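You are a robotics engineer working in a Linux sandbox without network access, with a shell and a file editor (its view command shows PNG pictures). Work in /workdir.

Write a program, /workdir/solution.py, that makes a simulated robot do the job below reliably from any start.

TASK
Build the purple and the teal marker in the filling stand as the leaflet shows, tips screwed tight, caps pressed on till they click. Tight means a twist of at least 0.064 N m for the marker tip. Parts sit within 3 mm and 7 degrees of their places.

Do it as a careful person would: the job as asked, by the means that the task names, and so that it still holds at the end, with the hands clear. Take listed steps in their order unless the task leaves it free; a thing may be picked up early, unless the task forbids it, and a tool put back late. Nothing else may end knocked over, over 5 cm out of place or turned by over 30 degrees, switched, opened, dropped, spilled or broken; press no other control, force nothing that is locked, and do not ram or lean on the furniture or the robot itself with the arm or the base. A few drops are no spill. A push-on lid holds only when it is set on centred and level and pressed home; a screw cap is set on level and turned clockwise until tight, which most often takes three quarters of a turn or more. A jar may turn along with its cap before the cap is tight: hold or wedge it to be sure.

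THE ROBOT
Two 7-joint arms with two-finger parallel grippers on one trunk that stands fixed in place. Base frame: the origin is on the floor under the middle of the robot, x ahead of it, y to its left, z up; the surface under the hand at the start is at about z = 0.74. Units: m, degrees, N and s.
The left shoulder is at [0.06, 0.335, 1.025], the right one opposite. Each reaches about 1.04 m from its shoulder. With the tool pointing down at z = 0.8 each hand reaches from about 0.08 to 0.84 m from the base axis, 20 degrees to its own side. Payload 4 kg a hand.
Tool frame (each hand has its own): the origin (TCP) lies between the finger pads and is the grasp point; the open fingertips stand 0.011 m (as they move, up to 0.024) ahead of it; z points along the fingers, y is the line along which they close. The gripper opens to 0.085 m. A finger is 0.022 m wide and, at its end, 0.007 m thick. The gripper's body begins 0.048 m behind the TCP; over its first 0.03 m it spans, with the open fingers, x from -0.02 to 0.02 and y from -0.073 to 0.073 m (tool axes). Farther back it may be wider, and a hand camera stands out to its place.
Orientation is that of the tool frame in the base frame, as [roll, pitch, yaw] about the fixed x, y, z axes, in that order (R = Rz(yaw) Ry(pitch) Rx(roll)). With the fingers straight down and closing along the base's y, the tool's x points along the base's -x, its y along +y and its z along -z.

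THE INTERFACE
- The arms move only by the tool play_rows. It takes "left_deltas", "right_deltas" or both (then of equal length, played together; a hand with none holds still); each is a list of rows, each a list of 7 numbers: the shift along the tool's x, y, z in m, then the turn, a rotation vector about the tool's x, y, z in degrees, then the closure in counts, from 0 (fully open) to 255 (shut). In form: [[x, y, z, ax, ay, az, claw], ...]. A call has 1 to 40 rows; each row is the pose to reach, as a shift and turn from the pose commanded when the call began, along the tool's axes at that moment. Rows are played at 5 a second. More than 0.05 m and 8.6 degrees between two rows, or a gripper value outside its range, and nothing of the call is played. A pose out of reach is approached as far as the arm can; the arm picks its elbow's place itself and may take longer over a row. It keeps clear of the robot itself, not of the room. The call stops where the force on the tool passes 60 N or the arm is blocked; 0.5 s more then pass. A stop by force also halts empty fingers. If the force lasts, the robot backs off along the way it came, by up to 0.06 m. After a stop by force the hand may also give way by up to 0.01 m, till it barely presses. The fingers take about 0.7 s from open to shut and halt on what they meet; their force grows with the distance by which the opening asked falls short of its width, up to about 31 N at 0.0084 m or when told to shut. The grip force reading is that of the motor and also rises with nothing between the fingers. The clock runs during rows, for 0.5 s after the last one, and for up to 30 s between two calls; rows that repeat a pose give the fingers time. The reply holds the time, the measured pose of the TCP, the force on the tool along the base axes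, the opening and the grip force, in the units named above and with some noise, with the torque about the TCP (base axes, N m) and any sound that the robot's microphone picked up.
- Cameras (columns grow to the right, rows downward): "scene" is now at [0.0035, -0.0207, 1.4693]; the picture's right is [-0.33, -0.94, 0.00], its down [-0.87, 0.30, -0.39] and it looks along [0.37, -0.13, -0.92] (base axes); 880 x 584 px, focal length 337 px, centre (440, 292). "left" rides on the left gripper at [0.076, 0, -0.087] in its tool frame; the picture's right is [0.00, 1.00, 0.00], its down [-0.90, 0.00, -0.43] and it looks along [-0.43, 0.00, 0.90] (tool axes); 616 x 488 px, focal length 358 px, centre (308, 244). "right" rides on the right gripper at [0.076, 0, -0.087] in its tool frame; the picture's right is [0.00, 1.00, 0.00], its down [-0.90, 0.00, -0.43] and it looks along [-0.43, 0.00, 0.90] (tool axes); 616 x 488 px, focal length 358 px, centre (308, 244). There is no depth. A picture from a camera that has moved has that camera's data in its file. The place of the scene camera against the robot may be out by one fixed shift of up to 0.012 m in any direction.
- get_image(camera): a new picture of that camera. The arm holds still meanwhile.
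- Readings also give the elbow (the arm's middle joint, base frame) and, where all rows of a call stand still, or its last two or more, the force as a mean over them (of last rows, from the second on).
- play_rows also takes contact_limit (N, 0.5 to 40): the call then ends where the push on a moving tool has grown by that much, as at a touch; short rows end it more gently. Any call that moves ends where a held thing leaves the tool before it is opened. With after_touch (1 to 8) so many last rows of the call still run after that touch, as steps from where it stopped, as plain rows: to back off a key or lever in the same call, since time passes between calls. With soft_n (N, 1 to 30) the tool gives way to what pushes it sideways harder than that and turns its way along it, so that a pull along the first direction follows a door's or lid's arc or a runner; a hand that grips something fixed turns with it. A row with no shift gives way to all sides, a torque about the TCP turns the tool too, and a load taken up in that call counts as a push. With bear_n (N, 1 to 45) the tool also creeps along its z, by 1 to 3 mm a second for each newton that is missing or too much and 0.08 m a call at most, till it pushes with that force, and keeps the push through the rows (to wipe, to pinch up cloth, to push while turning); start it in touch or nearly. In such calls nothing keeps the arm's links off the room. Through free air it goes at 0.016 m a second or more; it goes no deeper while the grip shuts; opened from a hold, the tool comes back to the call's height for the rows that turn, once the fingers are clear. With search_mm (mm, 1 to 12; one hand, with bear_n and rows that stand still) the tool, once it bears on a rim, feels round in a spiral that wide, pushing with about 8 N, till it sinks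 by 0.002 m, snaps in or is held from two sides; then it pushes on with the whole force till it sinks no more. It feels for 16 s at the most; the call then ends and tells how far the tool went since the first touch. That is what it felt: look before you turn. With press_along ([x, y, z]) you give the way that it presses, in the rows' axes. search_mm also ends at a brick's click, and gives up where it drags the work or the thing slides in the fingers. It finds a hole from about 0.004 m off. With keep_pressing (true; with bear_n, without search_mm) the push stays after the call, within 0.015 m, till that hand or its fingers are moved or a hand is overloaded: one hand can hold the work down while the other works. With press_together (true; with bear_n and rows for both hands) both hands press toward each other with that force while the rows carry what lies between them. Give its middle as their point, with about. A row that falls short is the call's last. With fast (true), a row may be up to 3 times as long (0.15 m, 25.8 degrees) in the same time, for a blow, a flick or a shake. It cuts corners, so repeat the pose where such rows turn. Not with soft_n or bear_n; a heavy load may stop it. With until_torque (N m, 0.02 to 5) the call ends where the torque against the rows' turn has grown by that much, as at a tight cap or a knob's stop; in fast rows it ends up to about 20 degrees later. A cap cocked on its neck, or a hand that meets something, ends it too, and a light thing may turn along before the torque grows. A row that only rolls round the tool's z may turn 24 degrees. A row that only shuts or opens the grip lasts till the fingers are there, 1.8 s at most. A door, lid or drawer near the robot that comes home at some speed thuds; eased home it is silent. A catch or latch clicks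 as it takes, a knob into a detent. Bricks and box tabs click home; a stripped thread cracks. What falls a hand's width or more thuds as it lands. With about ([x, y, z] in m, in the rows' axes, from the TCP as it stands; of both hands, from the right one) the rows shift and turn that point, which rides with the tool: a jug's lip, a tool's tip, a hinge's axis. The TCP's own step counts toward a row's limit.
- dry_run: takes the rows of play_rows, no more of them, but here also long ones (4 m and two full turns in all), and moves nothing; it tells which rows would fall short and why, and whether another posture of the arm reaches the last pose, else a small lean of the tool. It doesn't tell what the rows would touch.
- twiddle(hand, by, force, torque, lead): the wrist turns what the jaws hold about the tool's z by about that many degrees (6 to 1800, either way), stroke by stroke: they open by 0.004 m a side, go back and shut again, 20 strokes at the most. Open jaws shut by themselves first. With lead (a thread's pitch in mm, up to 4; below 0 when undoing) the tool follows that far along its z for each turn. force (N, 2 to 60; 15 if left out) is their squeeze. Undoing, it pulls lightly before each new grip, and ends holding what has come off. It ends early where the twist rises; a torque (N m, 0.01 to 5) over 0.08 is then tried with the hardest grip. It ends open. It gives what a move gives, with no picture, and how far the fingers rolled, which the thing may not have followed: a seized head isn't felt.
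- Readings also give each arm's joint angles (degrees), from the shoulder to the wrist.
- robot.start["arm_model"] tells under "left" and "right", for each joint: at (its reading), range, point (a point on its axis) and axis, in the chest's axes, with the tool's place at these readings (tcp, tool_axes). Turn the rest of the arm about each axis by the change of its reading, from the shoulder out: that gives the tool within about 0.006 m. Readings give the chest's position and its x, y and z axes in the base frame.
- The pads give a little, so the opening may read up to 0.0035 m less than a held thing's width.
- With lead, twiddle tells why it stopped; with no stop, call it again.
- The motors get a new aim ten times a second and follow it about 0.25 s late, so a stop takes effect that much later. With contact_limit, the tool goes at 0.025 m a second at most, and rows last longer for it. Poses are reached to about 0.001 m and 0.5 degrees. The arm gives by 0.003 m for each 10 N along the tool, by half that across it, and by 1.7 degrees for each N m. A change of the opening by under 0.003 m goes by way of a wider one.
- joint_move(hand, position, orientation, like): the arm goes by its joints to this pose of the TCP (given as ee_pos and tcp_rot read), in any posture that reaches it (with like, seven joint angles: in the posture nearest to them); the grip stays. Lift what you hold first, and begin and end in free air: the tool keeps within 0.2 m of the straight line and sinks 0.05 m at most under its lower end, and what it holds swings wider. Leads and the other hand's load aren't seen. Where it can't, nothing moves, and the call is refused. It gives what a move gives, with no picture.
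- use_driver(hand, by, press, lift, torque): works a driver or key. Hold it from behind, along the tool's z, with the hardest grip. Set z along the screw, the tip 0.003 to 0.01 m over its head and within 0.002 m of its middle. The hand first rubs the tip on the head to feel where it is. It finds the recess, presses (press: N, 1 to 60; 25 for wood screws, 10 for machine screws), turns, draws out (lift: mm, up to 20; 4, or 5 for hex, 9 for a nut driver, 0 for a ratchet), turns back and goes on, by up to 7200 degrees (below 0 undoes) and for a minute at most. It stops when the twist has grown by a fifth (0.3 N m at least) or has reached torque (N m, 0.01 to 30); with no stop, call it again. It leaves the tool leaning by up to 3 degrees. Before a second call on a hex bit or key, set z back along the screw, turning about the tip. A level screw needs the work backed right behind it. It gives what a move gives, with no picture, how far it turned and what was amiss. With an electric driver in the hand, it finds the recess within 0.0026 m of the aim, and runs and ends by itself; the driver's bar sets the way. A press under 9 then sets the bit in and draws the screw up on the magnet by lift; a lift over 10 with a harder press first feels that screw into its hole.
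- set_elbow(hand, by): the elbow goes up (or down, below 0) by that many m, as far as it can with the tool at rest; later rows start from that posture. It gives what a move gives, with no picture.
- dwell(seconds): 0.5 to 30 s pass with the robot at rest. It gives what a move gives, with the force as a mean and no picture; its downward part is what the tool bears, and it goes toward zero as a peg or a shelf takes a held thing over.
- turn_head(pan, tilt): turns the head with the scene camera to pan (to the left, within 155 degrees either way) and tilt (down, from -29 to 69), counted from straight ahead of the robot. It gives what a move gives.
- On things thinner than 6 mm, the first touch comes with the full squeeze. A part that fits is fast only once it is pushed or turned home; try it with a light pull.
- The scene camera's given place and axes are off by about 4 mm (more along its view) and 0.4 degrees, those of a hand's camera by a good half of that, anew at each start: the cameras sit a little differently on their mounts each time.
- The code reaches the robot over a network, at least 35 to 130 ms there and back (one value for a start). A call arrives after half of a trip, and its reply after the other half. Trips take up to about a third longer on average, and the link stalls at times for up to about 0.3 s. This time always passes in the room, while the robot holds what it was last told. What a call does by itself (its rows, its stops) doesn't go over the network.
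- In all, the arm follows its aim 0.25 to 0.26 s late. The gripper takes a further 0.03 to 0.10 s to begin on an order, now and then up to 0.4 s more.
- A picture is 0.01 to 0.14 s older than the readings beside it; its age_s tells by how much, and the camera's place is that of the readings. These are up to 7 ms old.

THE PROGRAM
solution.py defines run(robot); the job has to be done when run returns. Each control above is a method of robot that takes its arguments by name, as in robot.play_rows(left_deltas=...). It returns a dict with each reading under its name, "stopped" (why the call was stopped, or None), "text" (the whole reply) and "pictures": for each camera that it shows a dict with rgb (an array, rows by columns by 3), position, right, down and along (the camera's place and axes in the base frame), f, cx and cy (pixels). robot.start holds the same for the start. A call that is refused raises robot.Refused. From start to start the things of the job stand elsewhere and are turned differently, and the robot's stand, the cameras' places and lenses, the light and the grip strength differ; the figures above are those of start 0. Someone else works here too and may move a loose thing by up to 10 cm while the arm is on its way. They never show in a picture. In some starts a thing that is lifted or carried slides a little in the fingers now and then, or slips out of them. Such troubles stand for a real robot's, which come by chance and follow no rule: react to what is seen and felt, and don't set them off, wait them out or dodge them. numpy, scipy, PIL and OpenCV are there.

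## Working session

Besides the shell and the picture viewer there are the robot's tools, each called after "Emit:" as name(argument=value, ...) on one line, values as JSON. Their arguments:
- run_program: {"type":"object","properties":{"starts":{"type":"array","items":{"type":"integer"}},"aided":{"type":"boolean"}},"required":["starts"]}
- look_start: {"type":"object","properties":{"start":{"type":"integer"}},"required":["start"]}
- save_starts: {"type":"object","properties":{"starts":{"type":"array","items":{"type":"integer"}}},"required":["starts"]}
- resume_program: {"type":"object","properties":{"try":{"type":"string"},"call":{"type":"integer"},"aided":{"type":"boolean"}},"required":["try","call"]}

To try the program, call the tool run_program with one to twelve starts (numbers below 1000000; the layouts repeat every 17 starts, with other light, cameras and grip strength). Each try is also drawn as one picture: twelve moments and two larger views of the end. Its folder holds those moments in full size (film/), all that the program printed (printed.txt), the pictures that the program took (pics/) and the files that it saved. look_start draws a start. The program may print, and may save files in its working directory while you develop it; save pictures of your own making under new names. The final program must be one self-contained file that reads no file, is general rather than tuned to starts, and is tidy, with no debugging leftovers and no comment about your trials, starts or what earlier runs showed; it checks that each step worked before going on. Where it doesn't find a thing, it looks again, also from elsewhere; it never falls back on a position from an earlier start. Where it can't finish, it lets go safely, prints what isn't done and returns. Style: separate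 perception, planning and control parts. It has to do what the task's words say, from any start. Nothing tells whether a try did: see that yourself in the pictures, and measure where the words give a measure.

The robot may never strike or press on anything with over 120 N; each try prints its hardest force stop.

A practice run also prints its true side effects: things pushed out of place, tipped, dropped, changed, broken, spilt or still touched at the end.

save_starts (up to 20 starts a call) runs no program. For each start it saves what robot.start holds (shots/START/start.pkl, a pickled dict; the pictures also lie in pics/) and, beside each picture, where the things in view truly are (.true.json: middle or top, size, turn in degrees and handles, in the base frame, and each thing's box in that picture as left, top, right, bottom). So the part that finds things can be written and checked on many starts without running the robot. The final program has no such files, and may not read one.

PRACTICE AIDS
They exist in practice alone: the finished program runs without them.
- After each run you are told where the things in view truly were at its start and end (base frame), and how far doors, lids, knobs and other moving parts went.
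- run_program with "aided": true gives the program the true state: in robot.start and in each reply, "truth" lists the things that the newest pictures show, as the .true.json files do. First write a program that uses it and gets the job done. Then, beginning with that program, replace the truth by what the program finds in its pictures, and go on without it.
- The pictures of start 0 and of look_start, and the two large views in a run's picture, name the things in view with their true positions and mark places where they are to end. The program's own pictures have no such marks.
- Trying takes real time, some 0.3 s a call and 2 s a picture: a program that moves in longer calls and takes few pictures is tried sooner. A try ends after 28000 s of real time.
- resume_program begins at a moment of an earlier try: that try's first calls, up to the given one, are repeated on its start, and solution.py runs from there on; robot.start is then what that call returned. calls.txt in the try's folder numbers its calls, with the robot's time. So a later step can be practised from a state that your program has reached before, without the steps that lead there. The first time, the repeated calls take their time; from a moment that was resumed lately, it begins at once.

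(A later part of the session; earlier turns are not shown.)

```bash
cd /workdir; cat src/60_job.py
```

```text
# ======================================================================================
# Control: the job
# ======================================================================================

MAX_TROUBLES = 5           # in one go at one part
MAX_STEPS = 24
HEIGHT_TOLERANCE = 0.002


class Job:
    def __init__(self, robot):
        self.robot = robot
        self.arms = {side: Arm(robot, side) for side in SIDE_SIGN}
        self.arm = self.arms["left"]
        self.scene = Scene(NOMINAL_TABLE, np.full(GRID, 0.15, np.float32), None, {})
        self.surveyed = False      # whether the scene can be trusted
        self.watchful = True       # whether any change in view calls for a new survey
        self.bad_grip = False      # whether the part had better be laid or pushed elsewhere first
        self.fast = set()          # the tips that went tight and the caps that were pressed home
        self.finished = set()

    # ---- moving about ----

    def obstacles(self):
        return Obstacles(self.scene, self.scene.things(), self.arm.side)

    def travel(self, goal, slack=0.02):
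        arm = self.arm
        poses = route(arm.side, arm.pose, arm.roll, goal, arm.points(), self.obstacles())
        if poses is None:
            raise Trouble(f"the {arm.side} arm has no way there")
        arm.keep_elbow_up()
        arm.follow(poses, slack)

    def look_from(self, pose):
        arm = self.arm
        if not arm.load:
            arm.set_opening(FULL_OPENING)
        self.travel(self.obstacles().above(arm.side, pose, arm.points()), slack=0.07)
        return arm.look()

    def use(self, side):
        """Parks the one hand to work with the other."""
        if side != self.arm.side:
            self.travel(parking_pose(self.arm.side))
            self.arm = self.arms[side]
        if self.scene.stand and not self.arm.camera.calibrated:
            self.calibrate_camera([])
        return self.arm

    # ---- looking ----

    def look_down(self, spots):
        side = self.arm.side
        return [self.look_from(camera_over(side, (x, y), SIDE_SIGN[side] * yaw, self.scene.table))
                for x, y, yaw in spots]

    def calibrate_camera(self, views):
        scene, arm = self.scene, self.arm
        views = views + [self.look_from(camera_toward(arm.side, scene.stand.middle(), *place))
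                         for place in CALIBRATION_VIEWS]
        known_height = any(other.camera.calibrated for other in self.arms.values())
        stand = calibrate(arm.camera, scene.stand, views, scene.loose.values(), known_height)
        if not arm.camera.calibrated:
            raise Trouble("the stand is not where it was")
        scene.stand, scene.table = stand, stand.pose[2, 3] - STAND_SIZE[2]

    def survey(self, needed):
        """Finds the stand, the loose parts and the clutter. Looks further if it misses the stand
        or the needed part."""
        scene, arm = self.scene, self.arm
        views, stand, earlier = [], None, scene.clutter if scene.stand else TALL
        for spots in (SURVEY_SPOTS, FURTHER_SPOTS):
            views += self.look_down(spots)
            stand = find_stand(views, scene.table, scene.stand.built if scene.stand else ())
            if stand is None:
                continue
            scene.stand, scene.loose = stand, {}
            if not arm.camera.calibrated:
                scene.clutter = map_clutter(views, scene.table, scene.things(), earlier)
                self.calibrate_camera(views)
            wanted = [key for key in itertools.product(BUILD_ORDER, COLOURS) if not self.knows(key)]
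            scene.loose = find_parts(wanted, views, scene.stand)
            if needed in wanted and needed not in scene.loose:
                scene.stand = find_on_marker(needed, views, scene) or scene.stand
            scene.clutter = map_clutter(views, scene.table, scene.things(), earlier)
            if not self.knows(needed):
                views += self.search(needed, views)
                scene.clutter = map_clutter(views, scene.table, scene.things(), earlier)
            if self.knows(needed):
                break
        if stand is None:
            raise Trouble("the stand is not to be seen")
        if not (self.knows(needed) or needed in scene.loose):
            raise Trouble("it is not to be seen")
        self.surveyed = True

    def search(self, key, views):
        """Looks all round at the places where a fallen part may be. Returns the new views."""
        scene, close = self.scene, []
        known = scene.things(without=key)
        guess = [scene.loose[key].middle()] if key in scene.loose else []
        for spot in [*guess, *stray_spots(key[1], views, scene.table, scene.things())]:
            around = []
            for place in CLOSE_VIEWS:
                with suppress(Trouble):
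                    around.append(self.look_from(camera_toward(self.arm.side, spot, *place)))
            close += around
            part = find_stray(key, around, scene.table, known)
            if part:
                scene.loose[key] = part
                break
        return close

    def watch(self, view, near):
        """Checks that the things are still where they were. One doubt for each part is followed up."""
        if self.watchful and scene_changed(self.scene, view, near):
            self.watchful = False
            raise Trouble("something has been moved")

    def check_load(self, view):
        """Sees how the part sits in the fingers. Returns whether it has slid by much."""
        held = track_held(view)
        if held is None:
            raise BadGrip("it is not to be seen in the fingers")
        distance, angle = gap(self.arm.load.pose, held.pose)
        self.arm.load = view.load = held
        return distance > 0.004 or angle > 4

    def lookout(self, tool, colour):
        """A pose near the given one from which the hand and its load leave a marker in view."""
        arm, obstacles, points = self.arm, self.obstacles(), self.arm.points()

        def merit(pose):
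            distance, angle = gap(tool, pose)
            seen = visibility(arm.preview(pose), self.scene.stand, colour)
            return min(seen, 300) - 1000 * distance - 2 * angle

        steps = [(turn(z=way) @ shift(x=distance))[:3, 3]
                 for distance in (0.04, 0.08) for way in range(0, 360, 45)]
        others = [obstacles.above(arm.side, shift(*step) @ pose, points)
                  for pose in (tool, tool_pose(tool[:3, 3], tool_yaw(tool))) for step in steps]
        return max([tool, *(pose for pose in others if Posture.at(arm.side, pose).cost() < BLOCKED
                            and not obstacles.cost(pose, points))], key=merit)

    def check_marker(self, colour, views):
        stand, fit = fit_marker(self.scene.stand, colour, views, self.scene.loose.values())
        if fit.good():
            self.scene.stand = stand
        elif fit.expected.sum() > 40:
            raise Trouble("the stand is not where it was")

    def inspect(self, key):
        """Looks at the top part of a marker from two sides. Returns how far it stands over its seat."""
        (kind, colour), scene, arm = key, self.scene, self.arm
        top = scene.stand.marker(colour)[-1]
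        rolls = (45, -45) if arm.roll > 0 else (-45, 45)
        views = [self.look_from(camera_toward(arm.side, top.middle(), roll, 0.20)) for roll in rolls]
        stand = measure_top(scene.stand, colour, views, scene.loose.values())
        if stand is None:
            if not any(is_missing(scene.stand.with_marker(colour, []), colour, view, ()) for view in views):
                scene.stand = scene.stand.with_marker(colour, scene.stand.marker(colour)[:-1])
            raise Trouble("it is not on its marker")
        scene.stand = stand
        return stand.height_of(stand.marker(colour)[-1]) - kind.seat

    # ---- taking and setting ----

    def approach(self, move, opening):
        """Brings the fingers down at a resting part, looking on the way. Returns the part."""
        arm, scene, part = self.use(move.side), self.scene, move.part
        hold = inverse(part.pose) @ move.tool
        views = []

        def look_again(view):
            if is_hidden(part, view, scene):
                return part
            views.append(view)
            found = track_resting(part, views, scene.things(without=part.key))
            if found is None:
                raise Trouble("it is not where it was")
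            scene.loose[part.key] = found
            return found

        arm.set_opening(opening)
        self.travel(raised(move.tool, APPROACH))
        overview = arm.look()
        part = look_again(overview)
        self.watch(overview, part.middle())
        lowest = transform(part.pose @ hold, fingertips(arm.opening))[:, 2].min()
        hover = min(max(part.corners()[:, 2].max() + 0.012, scene.stand.pose[2, 3] + 0.003) - lowest, APPROACH)
        arm.follow([raised(part.pose @ hold, hover)])
        part = look_again(arm.look())
        arm.settle(raised(part.pose @ hold, hover), tolerance=move.play / 7)
        if arm.creep(raised(part.pose @ hold, 0.002), step=0.005)["stopped"]:
            raise BadGrip("the fingers met something on the way down")
        part = look_again(arm.look())
        arm.settle(part.pose @ hold, tolerance=0.0008)
        self.bad_grip = False
        return part

    def take(self, move):
        part = self.approach(move, move.part.kind.width + move.play)
        self.arm.grasp(part)
        del self.scene.loose[part.key]
        self.arm.rise(0.04)

    def push(self, move):
        """Pushes a part that is hemmed in toward the open, with the shut fingers."""
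        self.approach(move, 0.0)
        arm, self.surveyed = self.arm, False
        arm.creep(shift(*move.push) @ arm.pose, step=0.004)
        arm.creep(shift(*-0.004 * unit(move.push)) @ arm.pose)
        arm.rise(0.07)

    def lay(self, move):
        """Sets the held part on the table, to take it with another grip."""
        arm, scene = self.arm, self.scene
        self.travel(raised(move.tool, APPROACH))
        view = arm.look()
        with suppress(BadGrip):
            if self.check_load(view):
                return
        self.watch(view, move.part.middle())
        tool = setting_pose(arm.load, move.part.pose, scene.table + FLOOR_GAP / 2)
        arm.follow([raised(tool, 0.02)])
        arm.creep(tool, step=0.002)
        if arm.pose[2, 3] > tool[2, 3] + 0.012:
            raise Trouble("it met something on the way down")
        arm.release(move.part.kind)
        scene.loose[move.part.key] = move.part
        arm.rise(0.06)

    def seat(self, move):
        """Sets the held part into its marker."""
        arm, scene = self.arm, self.scene
        kind, colour = move.part.key

        def over(height):
            """The tool pose with the part's foot at a height over the stand's top."""
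            part = seating_pose(arm.load, scene.stand, move.spin)[1]
            return raised(part.pose @ inverse(arm.load.pose), height - kind.landing)

        def has_slid():
            views.append(arm.look())
            slid = self.check_load(views[-1])
            self.check_marker(colour, views)
            self.watch(views[-1], move.part.middle())
            return slid

        views = []
        top = max(corners[:, 2].max() for corners in
                  scene.stand.with_marker(other_colour(colour), []).solids()) - scene.stand.pose[2, 3]
        self.travel(self.lookout(over(top + 0.03), colour))
        if has_slid():
            return
        if gap(arm.pose, over(top + 0.03))[0] > 0.02:
            self.travel(over(top + 0.02))
        arm.settle(over(top + 0.01), tolerance=0.001)
        if has_slid():
            return
        arm.settle(over(kind.mouth + 0.003))
        snaps = arm.snaps
        self.insert(seating_pose(arm.load, scene.stand, move.spin)[0], kind)
        if kind is CAP and arm.snaps > snaps:
            self.fast.add(move.part.key)
        arm.release(kind)
        part = seating_pose(move.part.at(np.eye(4)), scene.stand, move.spin)[1]
        scene.stand = scene.stand.with_marker(colour, [*scene.stand.marker(colour), part])
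        arm.rise(0.06)

    def insert(self, goal, kind):
        """Lowers the held part to the goal. If it stands on the rim, it feels for the way in."""
        arm = self.arm

        def outside():
            return arm.pose[2, 3] - goal[2, 3] > (kind.mouth - kind.landing) / 2

        arm.creep(goal, step=0.0025, limit=FIRM_TOUCH)
        if outside():
            arm.bear_down(6, search_mm=4)
        if outside():
            arm.creep(raised(arm.pose, goal[2, 3] - arm.pose[2, 3]), step=0.0025, limit=FIRM_TOUCH)
        if outside():
            raise BadGrip("it does not go in")
        if kind is CAP:
            arm.bear_down(SNAP_FORCE)

    # ---- fastening ----

    def screw(self, key, planner):
        """Screws a tip that has been set on until it is tight."""
        scene, colour = self.scene, key[1]
        hold = grip(TIP, 0, False)
        move = planner.from_above(scene.stand.marker(colour)[-1], hold, turning=True)
        arm = self.come_over(move, TIP.width + 0.010, 0.05)
        tip = scene.stand.marker(colour)[-1]
        tool = placed(move.tool, (tip.pose @ hold)[:3, 3])
        arm.settle(raised(tool, 0.028), tolerance=0.0015)
        if arm.creep(tool, step=0.005)["stopped"]:
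            raise Trouble("the fingers met something on the way down")
        arm.settle(tool)
        left = 360 * ((scene.stand.height_of(tip) - TIP.seat) / THREAD_PITCH + 1)
        tight = False
        while left > 30 and not tight:
            tight, rolled = arm.twiddle(left)
            left -= max(rolled, 90)
        if tight:
            self.fast.add(key)
        arm.release(TIP)
        arm.rise(0.06)

    def press(self, key, planner):
        """Presses a part home with the shut fingers."""
        (kind, colour), scene = key, self.scene
        hold = shift(z=kind.length + fingertip_reach(0.0)) @ POINTING_DOWN
        move = planner.from_above(scene.stand.marker(colour)[-1], hold)
        arm = self.come_over(move, 0.0, 0.04)
        tool = placed(move.tool, (scene.stand.seat(*key).pose @ hold)[:3, 3])
        arm.settle(raised(tool, move.tool[2, 3] - tool[2, 3] + 0.006))
        arm.creep(tool)
        if kind is CAP:
            arm.bear_down(18)
            self.fast.add(key)
        arm.rise(0.05)

    def come_over(self, move, opening, height):
        """Brings an empty hand over a marker and sees exactly where that stands."""
        if move.cost >= BLOCKED:
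            raise Trouble("no hand can get at it from above")
        arm = self.use(move.side)
        arm.set_opening(opening)
        self.travel(drawn_in(arm.side, raised(move.tool, height)))
        self.check_marker(move.part.colour, [arm.look()])
        return arm

    # ---- the job ----

    def advance(self, key):
        """Does the next step for one part."""
        if not (self.surveyed and self.knows(key) or self.arm.load and self.bad_grip):
            self.survey(key)
        kind, arm = key[0], self.arm
        planner = Planner(self.scene, key, arm.side)
        if any(part.key == key for part in self.scene.stand.built):
            if kind is TIP:
                self.screw(key, planner)
            if self.inspect(key) < HEIGHT_TOLERANCE and (key in self.fast or kind in (BARREL, CARTRIDGE)):
                self.finished.add(key)
            elif kind is not TIP:
                self.press(key, Planner(self.scene, key, self.arm.side))
            return
        part = self.scene.loose.get(key)
        move = planner.onward(arm.side, arm.load) if arm.load else planner.taking(part)
        if self.bad_grip or move.cost >= BLOCKED:
            remedy = planner.laying(arm.side, arm.load, planner.stages) if arm.load else planner.pushing(part)
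            move = cheapest([remedy, replace(move, cost=move.cost + BLOCKED / 2)])
        if move.cost >= BLOCKED:
            raise Trouble("there is no room for the hand")
        if arm.load:
            (self.lay if move.spin is None else self.seat)(move)
        else:
            (self.take if move.push is None else self.push)(move)

    def knows(self, key):
        parts = [*self.scene.loose.values(), *self.scene.stand.built, self.arm.load]
        return any(part and part.key == key and not part.doubtful for part in parts)

    def back_off(self):
        """Gets the hand clear after some trouble."""
        arm = self.arm
        with suppress(Trouble, self.robot.Refused):
            if not arm.load and arm.opening > 0.003:
                arm.set_opening(min(arm.opening + 0.012, FULL_OPENING))
                arm.play([arm.pose] * 2)
            arm.rise(0.07)

    def fit_part(self, key):
        troubles = 0
        self.watchful, self.bad_grip = True, False
        for _ in range(MAX_STEPS):
            try:
                self.advance(key)
            except (Trouble, self.robot.Refused) as trouble:
                print(f"{key[1]} {key[0].name}: {trouble}")
                troubles += 1
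                self.bad_grip = isinstance(trouble, BadGrip) or self.bad_grip and bool(self.arm.load)
                self.surveyed = False
                self.back_off()
            if key in self.finished or troubles >= MAX_TROUBLES:
                break
        if self.arm.load:
            self.let_go()

    def let_go(self):
        """Leaves the held part on a free spot of the table."""
        arm = self.arm
        for _ in range(3):
            with suppress(Trouble, self.robot.Refused):
                if arm.load:
                    planner = Planner(self.scene, arm.load.key, arm.side)
                    move = planner.laying(arm.side, arm.load, [(part, 0) for part in planner.rests()])
                    if move.cost < BLOCKED:
                        self.lay(move)

    def difficulty(self, key):
        part = self.scene.loose.get(key)
        return Planner(self.scene, key, self.arm.side).taking(part).cost if part else BLOCKED

    def build(self):
        """Takes the leaflet's steps in order. In each, the part that is easier to get at comes
        first, and one that would not be fitted gets a second go after the other."""
        with suppress(Trouble, self.robot.Refused):
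            self.use("right")
            self.survey((BARREL, COLOURS[0]))
        colours = COLOURS
        for kind in BUILD_ORDER:
            for key in 2 * sorted(((kind, colour) for colour in colours), key=self.difficulty):
                if key not in self.finished:
                    self.fit_part(key)
            colours = [colour for colour in colours if (kind, colour) in self.finished]
        with suppress(Trouble, self.robot.Refused):
            self.travel(parking_pose(self.arm.side))


def run(robot):
    job = Job(robot)
    job.build()
    missing = [f"{colour} {kind.name}" for kind in BUILD_ORDER for colour in COLOURS
               if (kind, colour) not in job.finished]
    print(f"Not done: {', '.join(missing)}." if missing else "Both markers are built.")
```

```bash
cd /workdir; cat src/10_geometry.py src/20_models.py src/50_arm.py
```

```text
"""Builds the purple and the teal marker in the filling stand.

The file has five parts: geometry, models of the things and of the hand, perception (what is
where), planning (how to take, carry and set it), and control (the arms and the job itself).
Poses are 4 x 4 matrices in the base frame; lengths are in metres and angles in degrees.
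"""
import itertools
from contextlib import suppress
from dataclasses import dataclass, replace
from functools import cached_property, partial

import cv2
import numpy as np
from scipy.ndimage import median_filter
from scipy.optimize import least_squares
from scipy.spatial.transform import Rotation

# ======================================================================================
# Geometry
# ======================================================================================

UP = np.array([0.0, 0.0, 1.0])
POINTING_DOWN = np.diag([-1.0, 1.0, -1.0, 1.0])


def unit(vector):
    return vector / max(np.linalg.norm(vector), 1e-12)


def cross(a, b):
    return np.array([a[1] * b[2] - a[2] * b[1], a[2] * b[0] - a[0] * b[2], a[0] * b[1] - a[1] * b[0]])


def wrap(angle):
    return (angle + 180.0) % 360.0 - 180.0


def angle_about(axis, first, second):
    """The angle from one vector to another, about an axis square to both."""
    return np.degrees(np.arctan2(cross(first, second) @ axis, first @ second))


def shift(x=0.0, y=0.0, z=0.0):
    pose = np.eye(4)
    pose[:3, 3] = x, y, z
    return pose


def turn(x=0.0, y=0.0, z=0.0):
    """The turn by a rotation vector."""
    pose = np.eye(4)
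    pose[:3, :3] = cv2.Rodrigues(np.radians([x, y, z]))[0]
    return pose


def swing(start, end):
    """The shortest turn that takes one unit vector to another."""
    axis = cross(start, end)
    return turn(*unit(axis) * np.degrees(np.arctan2(np.linalg.norm(axis), start @ end)))


def inverse(pose):
    result = np.eye(4)
    result[:3, :3] = pose[:3, :3].T
    result[:3, 3] = -pose[:3, 3] @ pose[:3, :3]
    return result


def transform(pose, points):
    return np.asarray(points) @ pose[:3, :3].T + pose[:3, 3]


def placed(pose, position):
    """The same orientation at another position."""
    result = pose.copy()
    result[:3, 3] = position
    return result


def raised(pose, height):
    return shift(z=height) @ pose


def turn_vector(pose):
    return Rotation.from_matrix(pose[:3, :3]).as_rotvec(degrees=True)


def gap(first, second):
    """The distance and the angle between two poses."""
    step = inverse(first) @ second
    return np.linalg.norm(step[:3, 3]), np.linalg.norm(turn_vector(step))


def blend(first, second, share):
    step = inverse(first) @ second
    return first @ shift(*step[:3, 3] * share) @ turn(*turn_vector(step) * share)


def heading(vector):
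    return np.degrees(np.arctan2(vector[1], vector[0]))


def box(xs, ys, zs):
    return np.array(list(itertools.product(xs, ys, zs)), float)


def lathe(*profile, sides=32):
    """The corners of a body of revolution about z, from (radius, height) pairs."""
    angles = np.arange(sides) * 2 * np.pi / sides
    return np.array([[r * np.cos(a), r * np.sin(a), z] for r, z in profile for a in angles])


def lattice(xs, ys, zs, spacing):
    """Points that fill a box."""
    ticks = [np.linspace(a, b, int(np.ceil(abs(b - a) / spacing)) + 1) for a, b in (xs, ys, zs)]
    return np.stack(np.meshgrid(*ticks), -1).reshape(-1, 3)


# ======================================================================================
# Models of the things and of the hand
# ======================================================================================

COLOURS = ("purple", "teal")
COLOURED, WHITE, BLACK, HIDDEN = 1, 2, 3, 4    # the shades of the pieces that things are made of
NOMINAL_TABLE = 0.74


def other_colour(colour):
    return COLOURS[1 - COLOURS.index(colour)]


@dataclass(frozen=True, eq=False)
class Kind:
    """A kind of part. Its frame lies in the middle of its foot, with z along its axis.
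    Heights in the marker count from the stand's top."""
    name: str
    width: float
    length: float
    mouth: float       # height of the rim that its foot has to pass
    landing: float     # height of its foot where it comes to rest when set in
    seat: float        # height of its foot in the finished marker
    guard: float       # how low the fingertips may go there
    front: float       # how near to its foot the fingers take it
    waist: float       # where they take it only to lay it elsewhere
    spins: tuple       # turns about its axis that make no difference
    pieces: tuple      # convex pieces: (corners, shade)


ANY_SPIN = tuple(range(0, 360, 15))
BARREL = Kind(
    "barrel", width=0.021, length=0.086, mouth=0.0, landing=-0.030, seat=-0.030, guard=0.003,
    front=0.036, waist=0.040, spins=(0, 90, 180, 270), pieces=(
        (np.vstack([box((-half, half), (-half, half), (z,)) for half, z in
                    ((0.0093, 0.0), (0.0105, 0.0012), (0.0104, 0.0757))]), COLOURED),
        (lathe((0.0084, 0.0757), (0.0084, 0.085), (0.0077, 0.086)), COLOURED)))
CARTRIDGE = Kind(
    "cartridge", width=0.012, length=0.088, mouth=0.056, landing=-0.018, seat=-0.018, guard=0.059,
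    front=0.062, waist=0.044, spins=ANY_SPIN, pieces=(
        (lathe((0.0043, 0.0), (0.00605, 0.0017), (0.00605, 0.008)), WHITE),
        (lathe((0.00605, 0.008), (0.00605, 0.080)), COLOURED),
        (lathe((0.00605, 0.080), (0.00605, 0.0863), (0.0043, 0.088)), WHITE)))
TIP = Kind(
    "tip", width=0.0233, length=0.055, mouth=0.056, landing=0.052, seat=0.0463, guard=0.049,
    front=0.005, waist=0.014, spins=ANY_SPIN, pieces=(
        (lathe((0.01165, 0.0), (0.01165, 0.027), (0.0102, 0.0284)), COLOURED),
        (lathe((0.008, 0.0284), (0.008, 0.038), (0.0045, 0.046)), BLACK),
        (lathe((0.0025, 0.046), (0.0025, 0.054), sides=12), COLOURED)))
CAP = Kind(
    "cap", width=0.0226, length=0.033, mouth=0.082, landing=0.0745, seat=0.0745, guard=0.076,
    front=0.007, waist=0.016, spins=ANY_SPIN, pieces=(
        (lathe((0.0113, 0.0), (0.0113, 0.0318)), COLOURED),
        (lathe((0.0113, 0.0318), (0.0103, 0.033)), COLOURED)))
THREAD_PITCH = 0.002
BUILD_ORDER = (BARREL, CARTRIDGE, TIP, CAP)

# The stand's frame lies in the middle of its top, with x from the purple to the teal socket.
STAND_SIZE = (0.150, 0.075, 0.038)
SOCKET_X = {"purple": -0.040, "teal": 0.040}
PATCHES = {colour: box((x - 0.016, x + 0.016), (-0.034, -0.017), (0.0004,))
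           for colour, x in SOCKET_X.items()}
BLOCK_HEIGHT = 0.028
BLOCK_FLOOR = 0.006
LEAFLET_SLOPE = 1.5


@dataclass(frozen=True, eq=False)
class Piece:
    """A convex piece of a thing, in the base frame."""
    corners: np.ndarray
    colour: str                 # of the marker that it belongs to
    shade: int
    buried: float = -np.inf     # the height at which it disappears in a hole


@dataclass(frozen=True, eq=False)
class Part:
    kind: Kind
    colour: str
    pose: np.ndarray
    bare: tuple = (0.0, 1.0)    # the stretch of its axis that no other thing covers
    doubtful: bool = False      # whether it needs a closer look before it is taken

    def __str__(self):
        return f"{self.colour} {self.kind.name}"

    @property
    def key(self):
        return self.kind, self.colour

    def at(self, pose):
        return replace(self, pose=pose)

    def pieces(self):
        """The pieces that show."""
        pieces = []
        buried = self.pose[2, 3] + self.bare[0] if self.bare[0] else -np.inf
        for corners, shade in self.kind.pieces:
            heights = np.minimum(np.maximum(corners[:, 2], self.bare[0]), self.bare[1])
            if np.ptp(heights) > 0.001:
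                pieces.append(Piece(transform(self.pose, np.c_[corners[:, :2], heights]),
                                    self.colour, shade, buried))
        return pieces

    def corners(self):
        return transform(self.pose, np.vstack([corners for corners, _ in self.kind.pieces]))

    def solids(self):
        return [self.corners()]

    def middle(self):
        return transform(self.pose, UP * self.kind.length / 2)

    def axis(self):
        """Points along its axis."""
        return transform(self.pose, lattice((0.0, 0.0), (0.0, 0.0), (0.0, self.kind.length), 0.005))

    def body(self):
        """The middle of its largest coloured piece."""
        return next(piece.corners for piece in self.pieces() if piece.shade == COLOURED).mean(0)

    def lying(self):
        return abs(self.pose[2, 2]) < 0.7


def stacked(parts):
    """The parts of a marker, each cut down to what shows of it."""
    result = []
    for index, part in enumerate(parts):
        sunk = part.kind.mouth - part.kind.seat if part.kind in (BARREL, CARTRIDGE) else 0.0
        covers = [(inverse(part.pose) @ above.pose)[2, 3]
                  for above in parts[index + 1:] if above.kind in (TIP, CAP)]
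        result.append(replace(part, bare=(sunk, min(covers, default=1.0))))
    return result


@dataclass(frozen=True, eq=False)
class Stand:
    pose: np.ndarray
    built: tuple = ()           # the parts that stand in it, with poses in its own frame

    def at(self, pose):
        return replace(self, pose=pose)

    def marker(self, colour):
        return [part.at(self.pose @ part.pose) for part in self.built if part.colour == colour]

    def with_marker(self, colour, parts):
        return replace(self, built=(
            *(part for part in self.built if part.colour != colour),
            *(part.at(inverse(self.pose) @ part.pose) for part in stacked(parts))))

    def seat(self, kind, colour):
        """A part as it sits in the finished marker."""
        barrel = self.marker(colour)[:1] if kind is not BARREL else []
        base = barrel[0].pose if barrel else self.pose @ shift(x=SOCKET_X[colour], z=BARREL.seat)
        return Part(kind, colour, base @ shift(z=kind.seat - BARREL.seat))

    def encloses(self, points):
        """Whether any of the points lies inside its body."""
        local = transform(inverse(self.pose), points) + UP * STAND_SIZE[2] / 2
        return bool(np.any(np.all(np.abs(local) < np.divide(STAND_SIZE, 2) - 0.002, axis=1)))

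    def height_of(self, part):
        return part.pose[2, 3] - self.pose[2, 3]

    def parts(self):
        return [part for colour in COLOURS for part in self.marker(colour)]

    def pieces(self):
        return ([Piece(transform(self.pose, PATCHES[colour]), colour, COLOURED) for colour in COLOURS]
                + [piece for part in self.parts() for piece in part.pieces()])

    def solids(self):
        x, y, z = STAND_SIZE
        body = transform(self.pose, box((-x / 2, x / 2), (-y / 2, y / 2), (-z, 0.0)))
        return [body] + [part.corners() for part in self.parts()]

    def middle(self):
        return self.pose[:3, 3]


@dataclass
class Scene:
    """What is known about the table."""
    table: float
    clutter: np.ndarray         # how high unknown things may stand over the table
    stand: Stand | None
    loose: dict                 # the parts that lie about, by (kind, colour)

    def things(self, without=None):
        stands = [self.stand] if self.stand else []
        return stands + [part for key, part in self.loose.items() if key != without]


FULL_OPENING = 0.0853
PAD_HALF_WIDTH = 0.011
CAMERA_IN_TOOL = np.array([0.076, 0.0, -0.087])
CAMERA_AXIS = np.array([-0.431, 0.0, 0.902])
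WRIST_BEHIND_TCP = 0.31


def fingertip_reach(opening):
    """How far the fingertips stand ahead of the TCP."""
    return np.sqrt(0.0575 ** 2 - (opening / 2 - 0.0057) ** 2) - 0.033


def finger_boxes(opening):
    """The pads and their links, as (x, y, z) ranges in the tool frame."""
    tip, inner = fingertip_reach(opening), opening / 2
    one_side = [((-0.011, 0.011), (inner, inner + 0.007), (tip - 0.018, tip)),
                ((-0.011, 0.011), (inner, inner + 0.013), (tip - 0.038, tip - 0.018)),
                ((-0.019, 0.019), (inner, inner + 0.021), (tip - 0.046, tip - 0.037)),
                ((-0.019, 0.019), (inner, inner + 0.033), (-0.048, tip - 0.045)),
                ((-0.020, 0.020), (0.006, 0.073), (-0.078, -0.048))]
    return one_side + [(xs, (-ys[1], -ys[0]), zs) for xs, ys, zs in one_side]


def fingertips(opening):
    """The front corners of the pads, in the tool frame."""
    return box((-PAD_HALF_WIDTH, PAD_HALF_WIDTH), (-opening / 2, opening / 2),
               (fingertip_reach(opening),))


HAND_BODY = np.vstack([
    lattice((-0.038, 0.038), (-0.066, 0.066), (-0.100, -0.076), 0.012),
    lattice((0.055, 0.097), (-0.020, 0.020), (-0.108, -0.066), 0.010),
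    lattice((-0.078, -0.035), (-0.022, 0.022), (-0.125, -0.085), 0.012),
    lattice((0.040, 0.088), (-0.048, 0.048), (-0.178, -0.132), 0.016),
    lathe(*[(0.047, -z) for z in np.arange(0.10, 0.37, 0.02)], sides=16)])


def hand_points(opening):
    """Points all over the hand and the wrist, in the tool frame."""
    fingers = [lattice(*ranges, 0.006 if ranges[0][1] < 0.015 else 0.011)
               for ranges in finger_boxes(opening)]
    return np.vstack(fingers + [HAND_BODY])


# ======================================================================================
# Control: one arm
# ======================================================================================

TOUCH = 4.0                # N: the push at which a gentle move ends
FIRM_TOUCH = 10.0          # N: enough for a chamfer to guide a part in
SNAP_FORCE = 12.0          # N
SCREWING_GRIP = 10.0       # N: the pads slip on a tight tip before the stand turns along
TIGHT_TORQUE = 0.12        # N m, with a good margin over what the tip needs


class Trouble(Exception):
    """A step did not go as planned."""


class BadGrip(Trouble):
    """The grip on a part has failed to serve, or the fingers did not get to it."""


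class Arm:
    """Moves one hand to poses in the base frame and takes its pictures."""

    def __init__(self, robot, side):
        self.robot, self.side = robot, side
        self.claw = 0.0
        self.load = None       # the part between the fingers, with its pose in the tool frame
        self.snaps = 0         # how often something has been heard to snap home
        self.read(robot.start)
        self.camera = Camera(robot.start["pictures"][side], self.pose)

    def read(self, reply):
        self.pose = shift(*reply[f"{self.side}_ee_pos"])
        self.pose[:3, :3] = Rotation.from_euler(
            "xyz", reply[f"{self.side}_tcp_rot"], degrees=True).as_matrix()
        self.opening = reply[f"{self.side}_opening"]
        self.elbow = np.array(reply[f"{self.side}_elbow"])
        self.roll = -SIDE_SIGN[self.side] * reply[f"{self.side}_joint angles"][6]
        self.snaps += "snap" in str(reply.get("heard"))
        return reply

    def look(self):
        picture = self.robot.get_image(camera=self.side)["pictures"][self.side]
        return View(picture, self.camera, self.pose, self.opening, self.load)

    def preview(self, tool):
        """A view that only tells what would be hidden at a tool pose."""
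        return View(self.robot.start["pictures"][self.side], self.camera, tool, self.opening, self.load)

    def points(self):
        """Points all over the hand and its load, in the tool frame."""
        points = hand_points(max(self.opening, FULL_OPENING * (1 - self.claw / 255)))
        return np.vstack([points, self.load.corners()]) if self.load else points

    def holds(self, kind):
        return -0.0045 < self.opening - kind.width < 0.003

    def play(self, poses, **options):
        """Plays one call from the measured pose, and sees whether the load is still there."""
        steps = [inverse(self.pose) @ pose for pose in poses]
        rows = [[*step[:3, 3].tolist(), *turn_vector(step).tolist(), self.claw] for step in steps]
        reply = self.read(self.robot.play_rows(**{f"{self.side}_deltas": rows}, **options))
        if self.load and (reply["stopped"] or not self.holds(self.load.kind)):
            self.read(self.robot.dwell(seconds=0.5))
            if not self.holds(self.load.kind):
                self.load = None
                raise Trouble("it slipped out of the fingers")
        return reply

    def keep_elbow_up(self):
        """The elbow wanders as the hand rolls; it must not swing out into the room."""
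        top = top_elbow(self.side, self.pose)
        outward = SIDE_SIGN[self.side] * (self.elbow - top)[1] > 0
        if np.linalg.norm(self.elbow - top) > (0.05 if outward else 0.10):
            self.read(self.robot.set_elbow(hand=self.side, by=float(top[2] - self.elbow[2] + 0.01)))

    def follow(self, poses, slack=0.02):
        """Goes through the poses in free air, with a pause for the elbow in long turns.
        It may fall short of the last one by the slack."""
        dense, last = [], self.pose
        for pose in poses:
            dense += straight(last, pose, 0.04, 7.5)
            last = pose
        while dense:
            dense[:1] = straight(self.pose, dense[0], 0.045, 8.2)
            count = 1
            while count < min(len(dense), 39) and np.all(np.less(gap(self.pose, dense[count]), (0.2, 55))):
                count += 1
            leg, dense = dense[:count], dense[count:]
            reply = self.play(leg if dense else leg + leg[-1:])
            distance, angle = gap(self.pose, leg[-1])
            if reply["stopped"] or max(distance, angle / 300) > (0.02 if dense else slack):
                raise Trouble(f"the {self.side} arm stopped short ({reply['stopped']})")
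            if len(leg) > 3:
                self.keep_elbow_up()

    def settle(self, goal, tolerance=0.0005):
        """Goes to a pose nearby as exactly as the joints allow."""
        for _ in range(4):
            distance, angle = gap(self.pose, goal)
            if distance < tolerance and angle < 0.6:
                break
            self.follow([goal])

    def creep(self, goal, step=0.003, limit=TOUCH):
        """Goes slowly toward a pose until it touches something. Returns the reply."""
        poses = straight(self.pose, goal, max(step, gap(self.pose, goal)[0] / 38))
        return self.play([*poses, goal], contact_limit=limit)

    def rise(self, height):
        """Goes straight up, slowly at first."""
        start = straight(self.pose, raised(self.pose, min(height, 0.03)), 0.006)
        self.follow([*start, drawn_in(self.side, raised(self.pose, height))])

    def bear_down(self, force, **options):
        """Pushes straight down on what the load touches. Returns the reply."""
        down = (-UP @ self.pose[:3, :3]).tolist()
        return self.play([self.pose] * 8, bear_n=force, press_along=down, **options)

    def set_opening(self, opening):
        """Sets the opening for the next move."""
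        self.claw = float(np.clip(255 * (1 - opening / FULL_OPENING), 0, 255))

    def grasp(self, part):
        self.set_opening(0.0)
        self.play([self.pose] * 3)
        if not self.holds(part.kind):
            raise Trouble("the fingers did not close on it")
        self.load = between_pads(part.at(inverse(self.pose) @ part.pose))

    def release(self, kind):
        self.load = None
        self.set_opening(kind.width + PLAY - 0.002)
        self.play([self.pose] * 3)

    def twiddle(self, angle):
        """Screws in what stands between the fingers. Returns whether it went tight, and the turn."""
        reply = self.read(self.robot.twiddle(hand=self.side, by=float(angle), force=SCREWING_GRIP,
                                             torque=TIGHT_TORQUE, lead=1000 * THREAD_PITCH))
        self.set_opening(self.opening)
        return "torque asked for" in (reply["stopped"] or ""), abs(reply["fingers rolled"])
```

```bash
cd /workdir; cat dev/rec.py dev/hooks.py dev/drop.py dev/resume.py; cat work/lib.py; cat work/sm.sh; cat work/ed.py
```

```text
# ---- development only ----
import pickle as _pk, time as _tm, traceback as _tb, builtins as _bi
np.set_printoptions(precision=4, suppress=True, linewidth=200)
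_out = open('log.txt', 'w')
def dbg(*a): _bi.print(*a, file=_out, flush=True)
def print(*a): dbg('>>>', *a); _bi.print(*a)
class _Rec:
    def __init__(s, robot):
        s._r = robot; s.start = robot.start; s.Refused = robot.Refused; s.log = [('start', {}, s._slim(robot.start))]; s.last = robot.start; s.truth = {}; s.side = 'right'; globals()['REC'] = s
    def _slim(s, r):
        r = dict(r); r['pictures'] = {c: {k: v for k, v in p.items() if k != 'rgb'} for c, p in r.get('pictures', {}).items()}; return r
    def __getattr__(s, name):
        f = getattr(s._r, name)
        def call(**k):
            r = f(**k); s.log.append((name, k, s._slim(r)))
            if 'time' in r: s.last = r
            if name == 'get_image': s.truth = r.get('truth', [])
            extra = [l for l in r['text'].split('\n') if not l.startswith(('left_', 'right_', 'time', 'chest', 'head pan', 'left joints allow', 'right joints allow'))]
            side = s.side = s.side if name == 'dwell' else 'left' if 'left_deltas' in k or k.get('hand') == 'left' or k.get('camera') == 'left' else 'right'
            if name not in ('get_image', 'dry_run'):
                dbg('  #%d %s t=%s' % (len(s.log) - 1, name, r.get('time')), side[0], len(k.get(side + '_deltas', [])), {a: b for a, b in k.items() if 'deltas' not in a} or '', r[side + '_ee_pos'], r[side + '_tcp_rot'], 'F', r[side + '_contact_force'], 'w', r[side + '_opening'], 'J', [round(j) for j in r[side + '_joint angles']], 'E', [round(j, 2) for j in r[side + '_elbow']], r['stopped'] or '', extra or '')
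            elif name == 'dry_run':
                if 'every row' not in r['text']: dbg('  #%d dry' % (len(s.log) - 1), r['text'][:300])
            else: dbg('  #%d picture' % (len(s.log) - 1), k['camera'])
            return r
        return call
    def save(s): _pk.dump(s.log, open('log.pkl', 'wb'))
_run = run
def run(robot):
    r = _Rec(robot)
    try: _run(r)
    except Exception: print(_tb.format_exc())
    finally: r.save()


# ---- development only: log what perception and planning decide ----
def _mm(v): return (np.asarray(v) * 1e3).round(1)
def _wrap(owner, name, show):
    f = getattr(owner, name) if not isinstance(owner, dict) else owner[name]
    def g(*a, **k):
        t = _tm.process_time(); r = f(*a, **k)
        try: dbg('* %s (%.1fs)' % (name, _tm.process_time() - t), show(r, *a, **k))
        except Exception as e: dbg('* %s hook error %r' % (name, e))
        return r
    if isinstance(owner, dict): owner[name] = g
    else: setattr(owner, name, g)
def _mv(m):
    if m.tool is None: return 'none'
    h = inverse(m.tool) @ m.part.pose
    return 'cost %.1f %s %s tool %s yaw %.0f tilt %.0f lean %.0f spin %s lying %s%s %s' % (m.cost, m.side, m.part, _mm(m.tool[:3, 3]), tool_yaw(m.tool), tool_tilt(m.tool), np.degrees(np.arctan2(h[0, 2], -h[2, 2])), m.spin, m.part.lying(), '' if m.push is None else ' PUSH %s' % _mm(m.push), {k: round(float(v), 2) for k, v in vars(Posture.at(m.side, m.tool)).items()})
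def _pre(name, show):
    f = getattr(Job, name)
    def g(self, *a, **k):
        dbg('== %s' % name, show(*a, **k)); return f(self, *a, **k)
    setattr(Job, name, g)
for _n in ('take', 'lay', 'seat', 'push'): _pre(_n, _mv)
_pre('come_over', lambda m, *a: _mv(m))
for _n in ('survey', 'search', 'screw', 'press', 'inspect'): _pre(_n, lambda k, *a: k[1] + ' ' + k[0].name)
_G = globals()
_NAMES={'barrel':'marker barrel','cartridge':'ink cartridge','tip':'marker tip','cap':'marker cap'}
def _true(p, R=np.eye(3)):
    T = [t for t in REC.truth if t['name'] == _NAMES[p.kind.name]]
    if not T: return ''
    t = min(T, key=lambda t: np.linalg.norm(np.array(t['centre']) - p.middle()))
    return 'TRUE-EST %s tilt %s/%.0f' % (_mm((np.array(t['centre']) - p.middle()) @ R), t['tilt'], np.degrees(np.arccos(np.clip(p.pose[2, 2], -1, 1))))
_wrap(_G, 'find_stand', lambda r, *a: r and (_mm(r.middle()), round(heading(r.pose[:3, 0]), 1)))
_wrap(_G, 'calibrate', lambda r, c, *a: (c.calibrated, _mm(r.middle()), _mm(c.mount[:3, 3]), round(c.edge_bias, 2)))
_wrap(_G, 'find_parts', lambda r, w, *a: ' | '.join('%s %s%s' % (p, _mm(p.middle()).round().astype(int), (' lying %.0f' % heading(p.pose[:3, 2]) if p.lying() else '') + '?' * p.doubtful) for p in r.values()) + ''.join(' MISSING %s %s' % (k[1], k[0].name) for k in w if k not in r))
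_wrap(_G, 'track_resting', lambda r, p, *a: r and (_mm(r.middle()), 'moved', _mm(r.middle() - p.middle()), round(gap(r.pose, p.pose)[1], 1), _true(r)))
_wrap(_G, 'track_held', lambda r, v, *a: r and ('foot', _mm(r.pose[:3, 3]), 'moved', _mm(r.pose[:3, 3] - v.load.pose[:3, 3]), turn_vector(r.pose @ inverse(v.load.pose)).round(1), _true(r.at(v.tool @ r.pose), v.tool[:3, :3])))
_wrap(_G, 'fit_marker', lambda r, s, c, *a, **k: (_mm(r[0].middle() - s.middle()), round(gap(r[0].pose, s.pose)[1], 2), 'seat', _mm(r[0].seat(CAP, c).pose[:2, 3]), r[1].matched, r[1].expected))
_wrap(_G, 'measure_top', lambda r, s, c, *a: r and ('over seat', _mm(r.height_of(r.marker(c)[-1]) - r.marker(c)[-1].kind.seat), _true(r.marker(c)[-1])))
_wrap(_G, 'find_stray', lambda r, *a: r and (str(r), _mm(r.middle()), 'heading %.0f' % heading(r.pose[:3, 2]), _true(r)))
MAX_TROUBLES = 3
_f0 = Job.insert
def _ins(self, goal, kind):
    dbg('-- insert goal', _mm(goal[:3, 3]), 'off', _mm(self.arm.pose[:3, 3] - goal[:3, 3]))
    try: return _f0(self, goal, kind)
    finally: dbg('-- inserted off', _mm(self.arm.pose[:3, 3] - goal[:3, 3]))
Job.insert = _ins
_got = []; _views = {}; _keep = []
def _dump(o):
    n = type(o).__name__
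    if n == 'View': return ('View', _views[id(o)], o.tool, o.opening, _dump(o.load), o.camera.mount.copy(), o.camera.gains, o.camera.edge_bias)
    if n == 'Part': return ('Part', o.kind.name, o.colour, o.pose, o.bare)
    if n == 'Kind': return ('Kind', o.name)
    if n == 'Stand': return ('Stand', o.pose, _dump(list(o.built)))
    if n == 'Scene': return ('Scene', o.table, o.clutter.astype(np.float16), _dump(o.stand), _dump(list(o.loose.values())))
    if n in ('list', 'tuple', 'dict_values'): return [_dump(x) for x in o]
    if n == 'dict': return [_dump(x) for x in o.values()]
    if n in ('Fit', 'Camera'): return None
    return o
_l0 = Arm.look
def _look(self):
    v = _l0(self); _views[id(v)] = len(REC.log) - 1; return v
Arm.look = _look
def _catch(n):
    f = _G[n]
    def g(*a, **k):
        d = _dump(a); r = f(*a, **k); _got.append((n, len(REC.log) - 1, d, _dump(r))); return r
    _G[n] = g
for _n in ('track_held', 'track_resting', 'fit_marker', 'measure_top', 'find_parts', 'find_stand', 'map_clutter', 'scene_changed', 'find_stray'): _catch(_n)
_s0 = _Rec.save
def _save(s): _s0(s); _pk.dump(_got, open('caught.pkl', 'wb'))
_Rec.save = _save

# ---- development only: practise the recovery by letting go of each part once ----
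_dropped = set(); _f1 = Arm.follow; _rng = []
def _follow(self, poses, *a, **k):
    if not _rng: _rng.append(np.random.default_rng(int(abs(self.pose[:3, 3].sum()) * 1e4) + DROP_SEED))
    if self.load and self.load.key not in _dropped and self.load.kind.name in DROP_KINDS and _in_travel:
        _dropped.add(self.load.key); _f1(self, poses[:max(int(len(poses) * _rng[0].uniform(0.2, 0.95)), 1)])
        dbg('-- DROP', self.load, _mm((self.pose @ self.load.pose)[:3, 3]))
        self.set_opening(self.opening + 0.015); self.play([self.pose] * 3)
    _f1(self, poses, *a, **k)
Arm.follow = _follow
_in_travel = []; _t0 = Job.travel
def _travel(self, *a, **k):
    _in_travel.append(1)
    try: _t0(self, *a, **k)
    finally: _in_travel.pop()
Job.travel = _travel
DROP_KINDS = ('barrel', 'cartridge', 'tip', 'cap'); DROP_SEED = 1

# ---- development only: go on from the middle of an earlier try, with one part ----
_B = [(BARREL, 'purple'), (BARREL, 'teal')]; _C = [(CARTRIDGE, 'purple'), (CARTRIDGE, 'teal')]
_T = [(TIP, 'purple'), (TIP, 'teal')]
_run1 = _run
def _run(robot):
    robot.start = dict(robot.start); robot.start['pictures'] = {s: robot.get_image(camera=s)['pictures'][s] for s in SIDE_SIGN}
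    done, todo = CASES[min(CASES, key=lambda t: abs(t - robot.start['time']))]
    job = Job(robot); stand = Stand(np.eye(4))
    for key in done: stand = stand.with_marker(key[1], [*stand.marker(key[1]), stand.seat(*key)])
    find = _G['find_stand']; _G['find_stand'] = lambda v, t, built: find(v, t, built or stand.built)
    job.use('right')
    for key in todo: job.fit_part(key); print(key[1], key[0].name, key in job.finished)
CASES = {503.0: (_B + _C, _T[1:]), 237.7: (_B, _C[:1]), 260.2: (_B, _C[:1]), 296.6: (_B + _C[:1], _C[1:]), 465.8: (_B + _C[:1], _T[:1])}
import glob as _g
exec(''.join(open(f).read() for f in sorted(_g.glob('/workdir/src/[1-4]*.py'))))
from data import *
np.set_printoptions(precision=3,suppress=True,linewidth=170)
def tool_of(r,side):
    T=shift(*r[side+'_ee_pos']); T[:3,:3]=Rotation.from_euler('xyz',r[side+'_tcp_rot'],degrees=True).as_matrix(); return T
def views_of(log):
    cams={s:Camera(log[0][2]['pictures'][s],tool_of(log[0][2],s)) for s in ('left','right')}; V=[]; last=None
    for i,(n,k,r) in enumerate(log):
        if 'right_ee_pos' in r: last=r
        for s in ('left','right'):
            if s in r['pictures'] and 'rgb' in r['pictures'][s]:
                v=View(r['pictures'][s],cams[s],tool_of(last,s),last[s+'_opening']); v.side=s; v.call=i; V.append(v)
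    return cams,V
def draw(v,things,sc=1.0,crop=None,fingers=False,edges=None):
    im=(255*np.clip(v.rgb[:,:,::-1]/255,0,1)**0.6).astype(np.uint8).copy()
    if fingers: im[v.fingers,2]=120
    o=np.zeros(2)
    if crop is not None:
        c,h=crop; sc=sc/(2*h); o=np.array(c)-h; n=int(round(2*h*sc))
        im=cv2.warpAffine(im,np.array([[sc,0,-o[0]*sc],[0,sc,-o[1]*sc]]),(n,n),flags=cv2.INTER_CUBIC)
    else: im=cv2.warpAffine(im,np.array([[sc,0,0],[0,sc,0.]]),tuple((v.size*sc).astype(int)),flags=cv2.INTER_CUBIC)
    for p in silhouettes(v,things): cv2.polylines(im,[np.clip((p.polygon-o)*sc*16,-1e6,1e6).astype(np.int32)],True,(0,255,255),1,cv2.LINE_AA,4)
    if edges:
        for g in edges.groups:
            for p in (g[2]-o)*sc: cv2.circle(im,tuple(int(round(u)) for u in p),1,(0,0,255),-1)
    return im
def sheet(tiles,cols,name='/workdir/work/a.png'):
    tiles=list(tiles)
    while len(tiles)%cols: tiles.append(tiles[0]*0)
    cv2.imwrite(name,np.vstack([np.hstack(tiles[i:i+cols]) for i in range(0,len(tiles),cols)]))
NAMES={'barrel':'marker barrel','cartridge':'ink cartridge','tip':'marker tip','cap':'marker cap'}
def caught(run,name):
    "-> list of (call, args, result) rebuilt with the current source"
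    log=load_run(f'/workdir/runs/{run}'); K={k.name:k for k in BUILD_ORDER}
    def un(o):
        if isinstance(o,list): return [un(x) for x in o]
        if not isinstance(o,tuple): return o
        if o[0]=='Kind': return K[o[1]]
        if o[0]=='Part': return Part(K[o[1]],o[2],o[3],tuple(o[4]))
        if o[0]=='Stand': return Stand(o[1],tuple(un(o[2])))
        if o[0]=='Scene': return Scene(o[1],o[2],un(o[3]),{p.key:p for p in un(o[4])})
        c=Camera.__new__(Camera); c.mount,c.gains,c.edge_bias=o[5:8]; c.calibrated=True
        v=View(list(log[o[1]][2]['pictures'].values())[0],c,o[2],o[3],un(o[4])); v.call=o[1]; return v
    return [(i,un(a),un(r)) for n,i,a,r in pickle.load(open(f'/workdir/runs/{run}/caught.pkl','rb')) if n==name]
def mm(v): return (np.asarray(v)*1e3).round(1)
def scene_after(run,n):
    "the scene of the first survey that ends after call n, with its views"
    i,a,r=next(f for f in caught(run,'find_parts') if f[0]>n); j,b,c=next(f for f in caught(run,'map_clutter') if f[0]>=i)
    st=a[2]; return Scene(b[1],c.astype(np.float32),st,{p.key:p for p in r}),a[1]
def plan_view(sc,c,half=0.11,px=440,extra=()):
    "top view of clutter and things round c; x up, y left"
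    s=px/(2*half); to=lambda P:np.c_[(c[1]+half-np.asarray(P)[:,1])*s,(c[0]+half-np.asarray(P)[:,0])*s]
    u,v=np.meshgrid(np.arange(px),np.arange(px)); P=np.stack([c[0]+half-v/s,c[1]+half-u/s],-1).reshape(-1,2)
    h=sc.clutter[cell_under(P)].reshape(px,px); g=np.where(h>0,np.clip(90+h*2500,0,255),30).astype(np.uint8); im=np.dstack([g,g,g]).copy()
    for t in sc.things():
        for k in t.solids(): cv2.polylines(im,[np.round(hull(to(k))).astype(np.int32)],True,(0,255,255),1)
    for k,col in extra: cv2.polylines(im,[np.round(hull(to(k))).astype(np.int32)],True,col,1)
    return im
def top_view(v,c,z,half=0.11,px=440):
    s=px/(2*half); u,w=np.meshgrid(np.arange(px),np.arange(px)); P=np.stack([c[0]+half-w/s,c[1]+half-u/s,0*u+z],-1)
    return (255*np.clip(v.sample(v.project(P))[:,:,::-1]/255,0,1)**0.6).astype(np.uint8)
K={k.name:k for k in BUILD_ORDER}
def resurvey(run,n):
    "like scene_after, with the current perception"
    i,a,r=next(f for f in caught(run,'find_parts') if f[0]>n); st=a[2]; V=a[1]; table=st.pose[2,3]-STAND_SIZE[2]
    sc=Scene(table,None,st,find_parts([tuple(k) for k in a[0]],V,st)); sc.clutter=map_clutter(V,table,sc.things(),scene_after(run,0)[0].clutter); return sc,V
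def mv(m):
    if m.tool is None: return 'none'
    return 'cost %.1f %s tool %s yaw %.0f tilt %.0f play %.0f push %s'%(m.cost,m.side,mm(m.tool[:3,3]),tool_yaw(m.tool),tool_tilt(m.tool),m.play*1e3,None if m.push is None else mm(m.push))
def scene_at(run,n):
    "the scene as the last map_clutter up to call n left it (maps made anew with the current source)"
    j,b,c=[f for f in caught(run,'map_clutter') if f[0]<=n][-1]
    return Scene(b[1],map_clutter(*b[:3],np.float32(b[3])),b[2][0],{p.key:p for p in b[2][1:]}),b[0]
def show_push(run,n,key,side='right'):
    sc,V=scene_at(run,n); p=sc.loose[key]; P=Planner(sc,key,side); print(run,n,'take',mv(P.taking(p))); m=P.pushing(p); print('  push',mv(m)); ex=[]
    if m.tool is not None:
        q=p.at(shift(*m.push-PUSH_GAP*unit(m.push))@p.pose); print('  then',mv(P.taking(q)))
        ex=[(transform(s@m.tool,box(*b)),(0,0,255)) for s in (np.eye(4),shift(*m.push)) for b in finger_boxes(0.0)[0::5]]+[(q.corners(),(0,255,0))]
    return plan_view(sc,p.middle(),extra=ex)
#!/bin/bash
# sm.sh run [width]: decisions and troubles only
awk '/^  #/{ if ($0 ~ /leant|thud|blocked|crack/) print; else last=$1; next} {print last, $0}' /workdir/runs/$1/log.txt | sed -E "s/play_rows //; s/np.float64//g; s/array//g; s/\{'stretch.*//; s/ +/ /g; s/\([0-9.]+s\) //; s/[()']//g; s/\[ /[/g; s/ ,/,/g; s/, / /g; s/; the commanded pose is now the measured one//g; s/ lying False//" | cut -c1-${2:-170}
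def sub(f,a,b,cnt=1):
    f='/workdir/'+f; s=open(f).read(); assert a in s,(f,a); open(f,'w').write(s.replace(a,b,cnt))
def between(f,a,b,new):
    f='/workdir/'+f; s=open(f).read(); i=s.index(a); j=s.index(b,i) if b else len(s); open(f,'w').write(s[:i]+new+s[j:])
```

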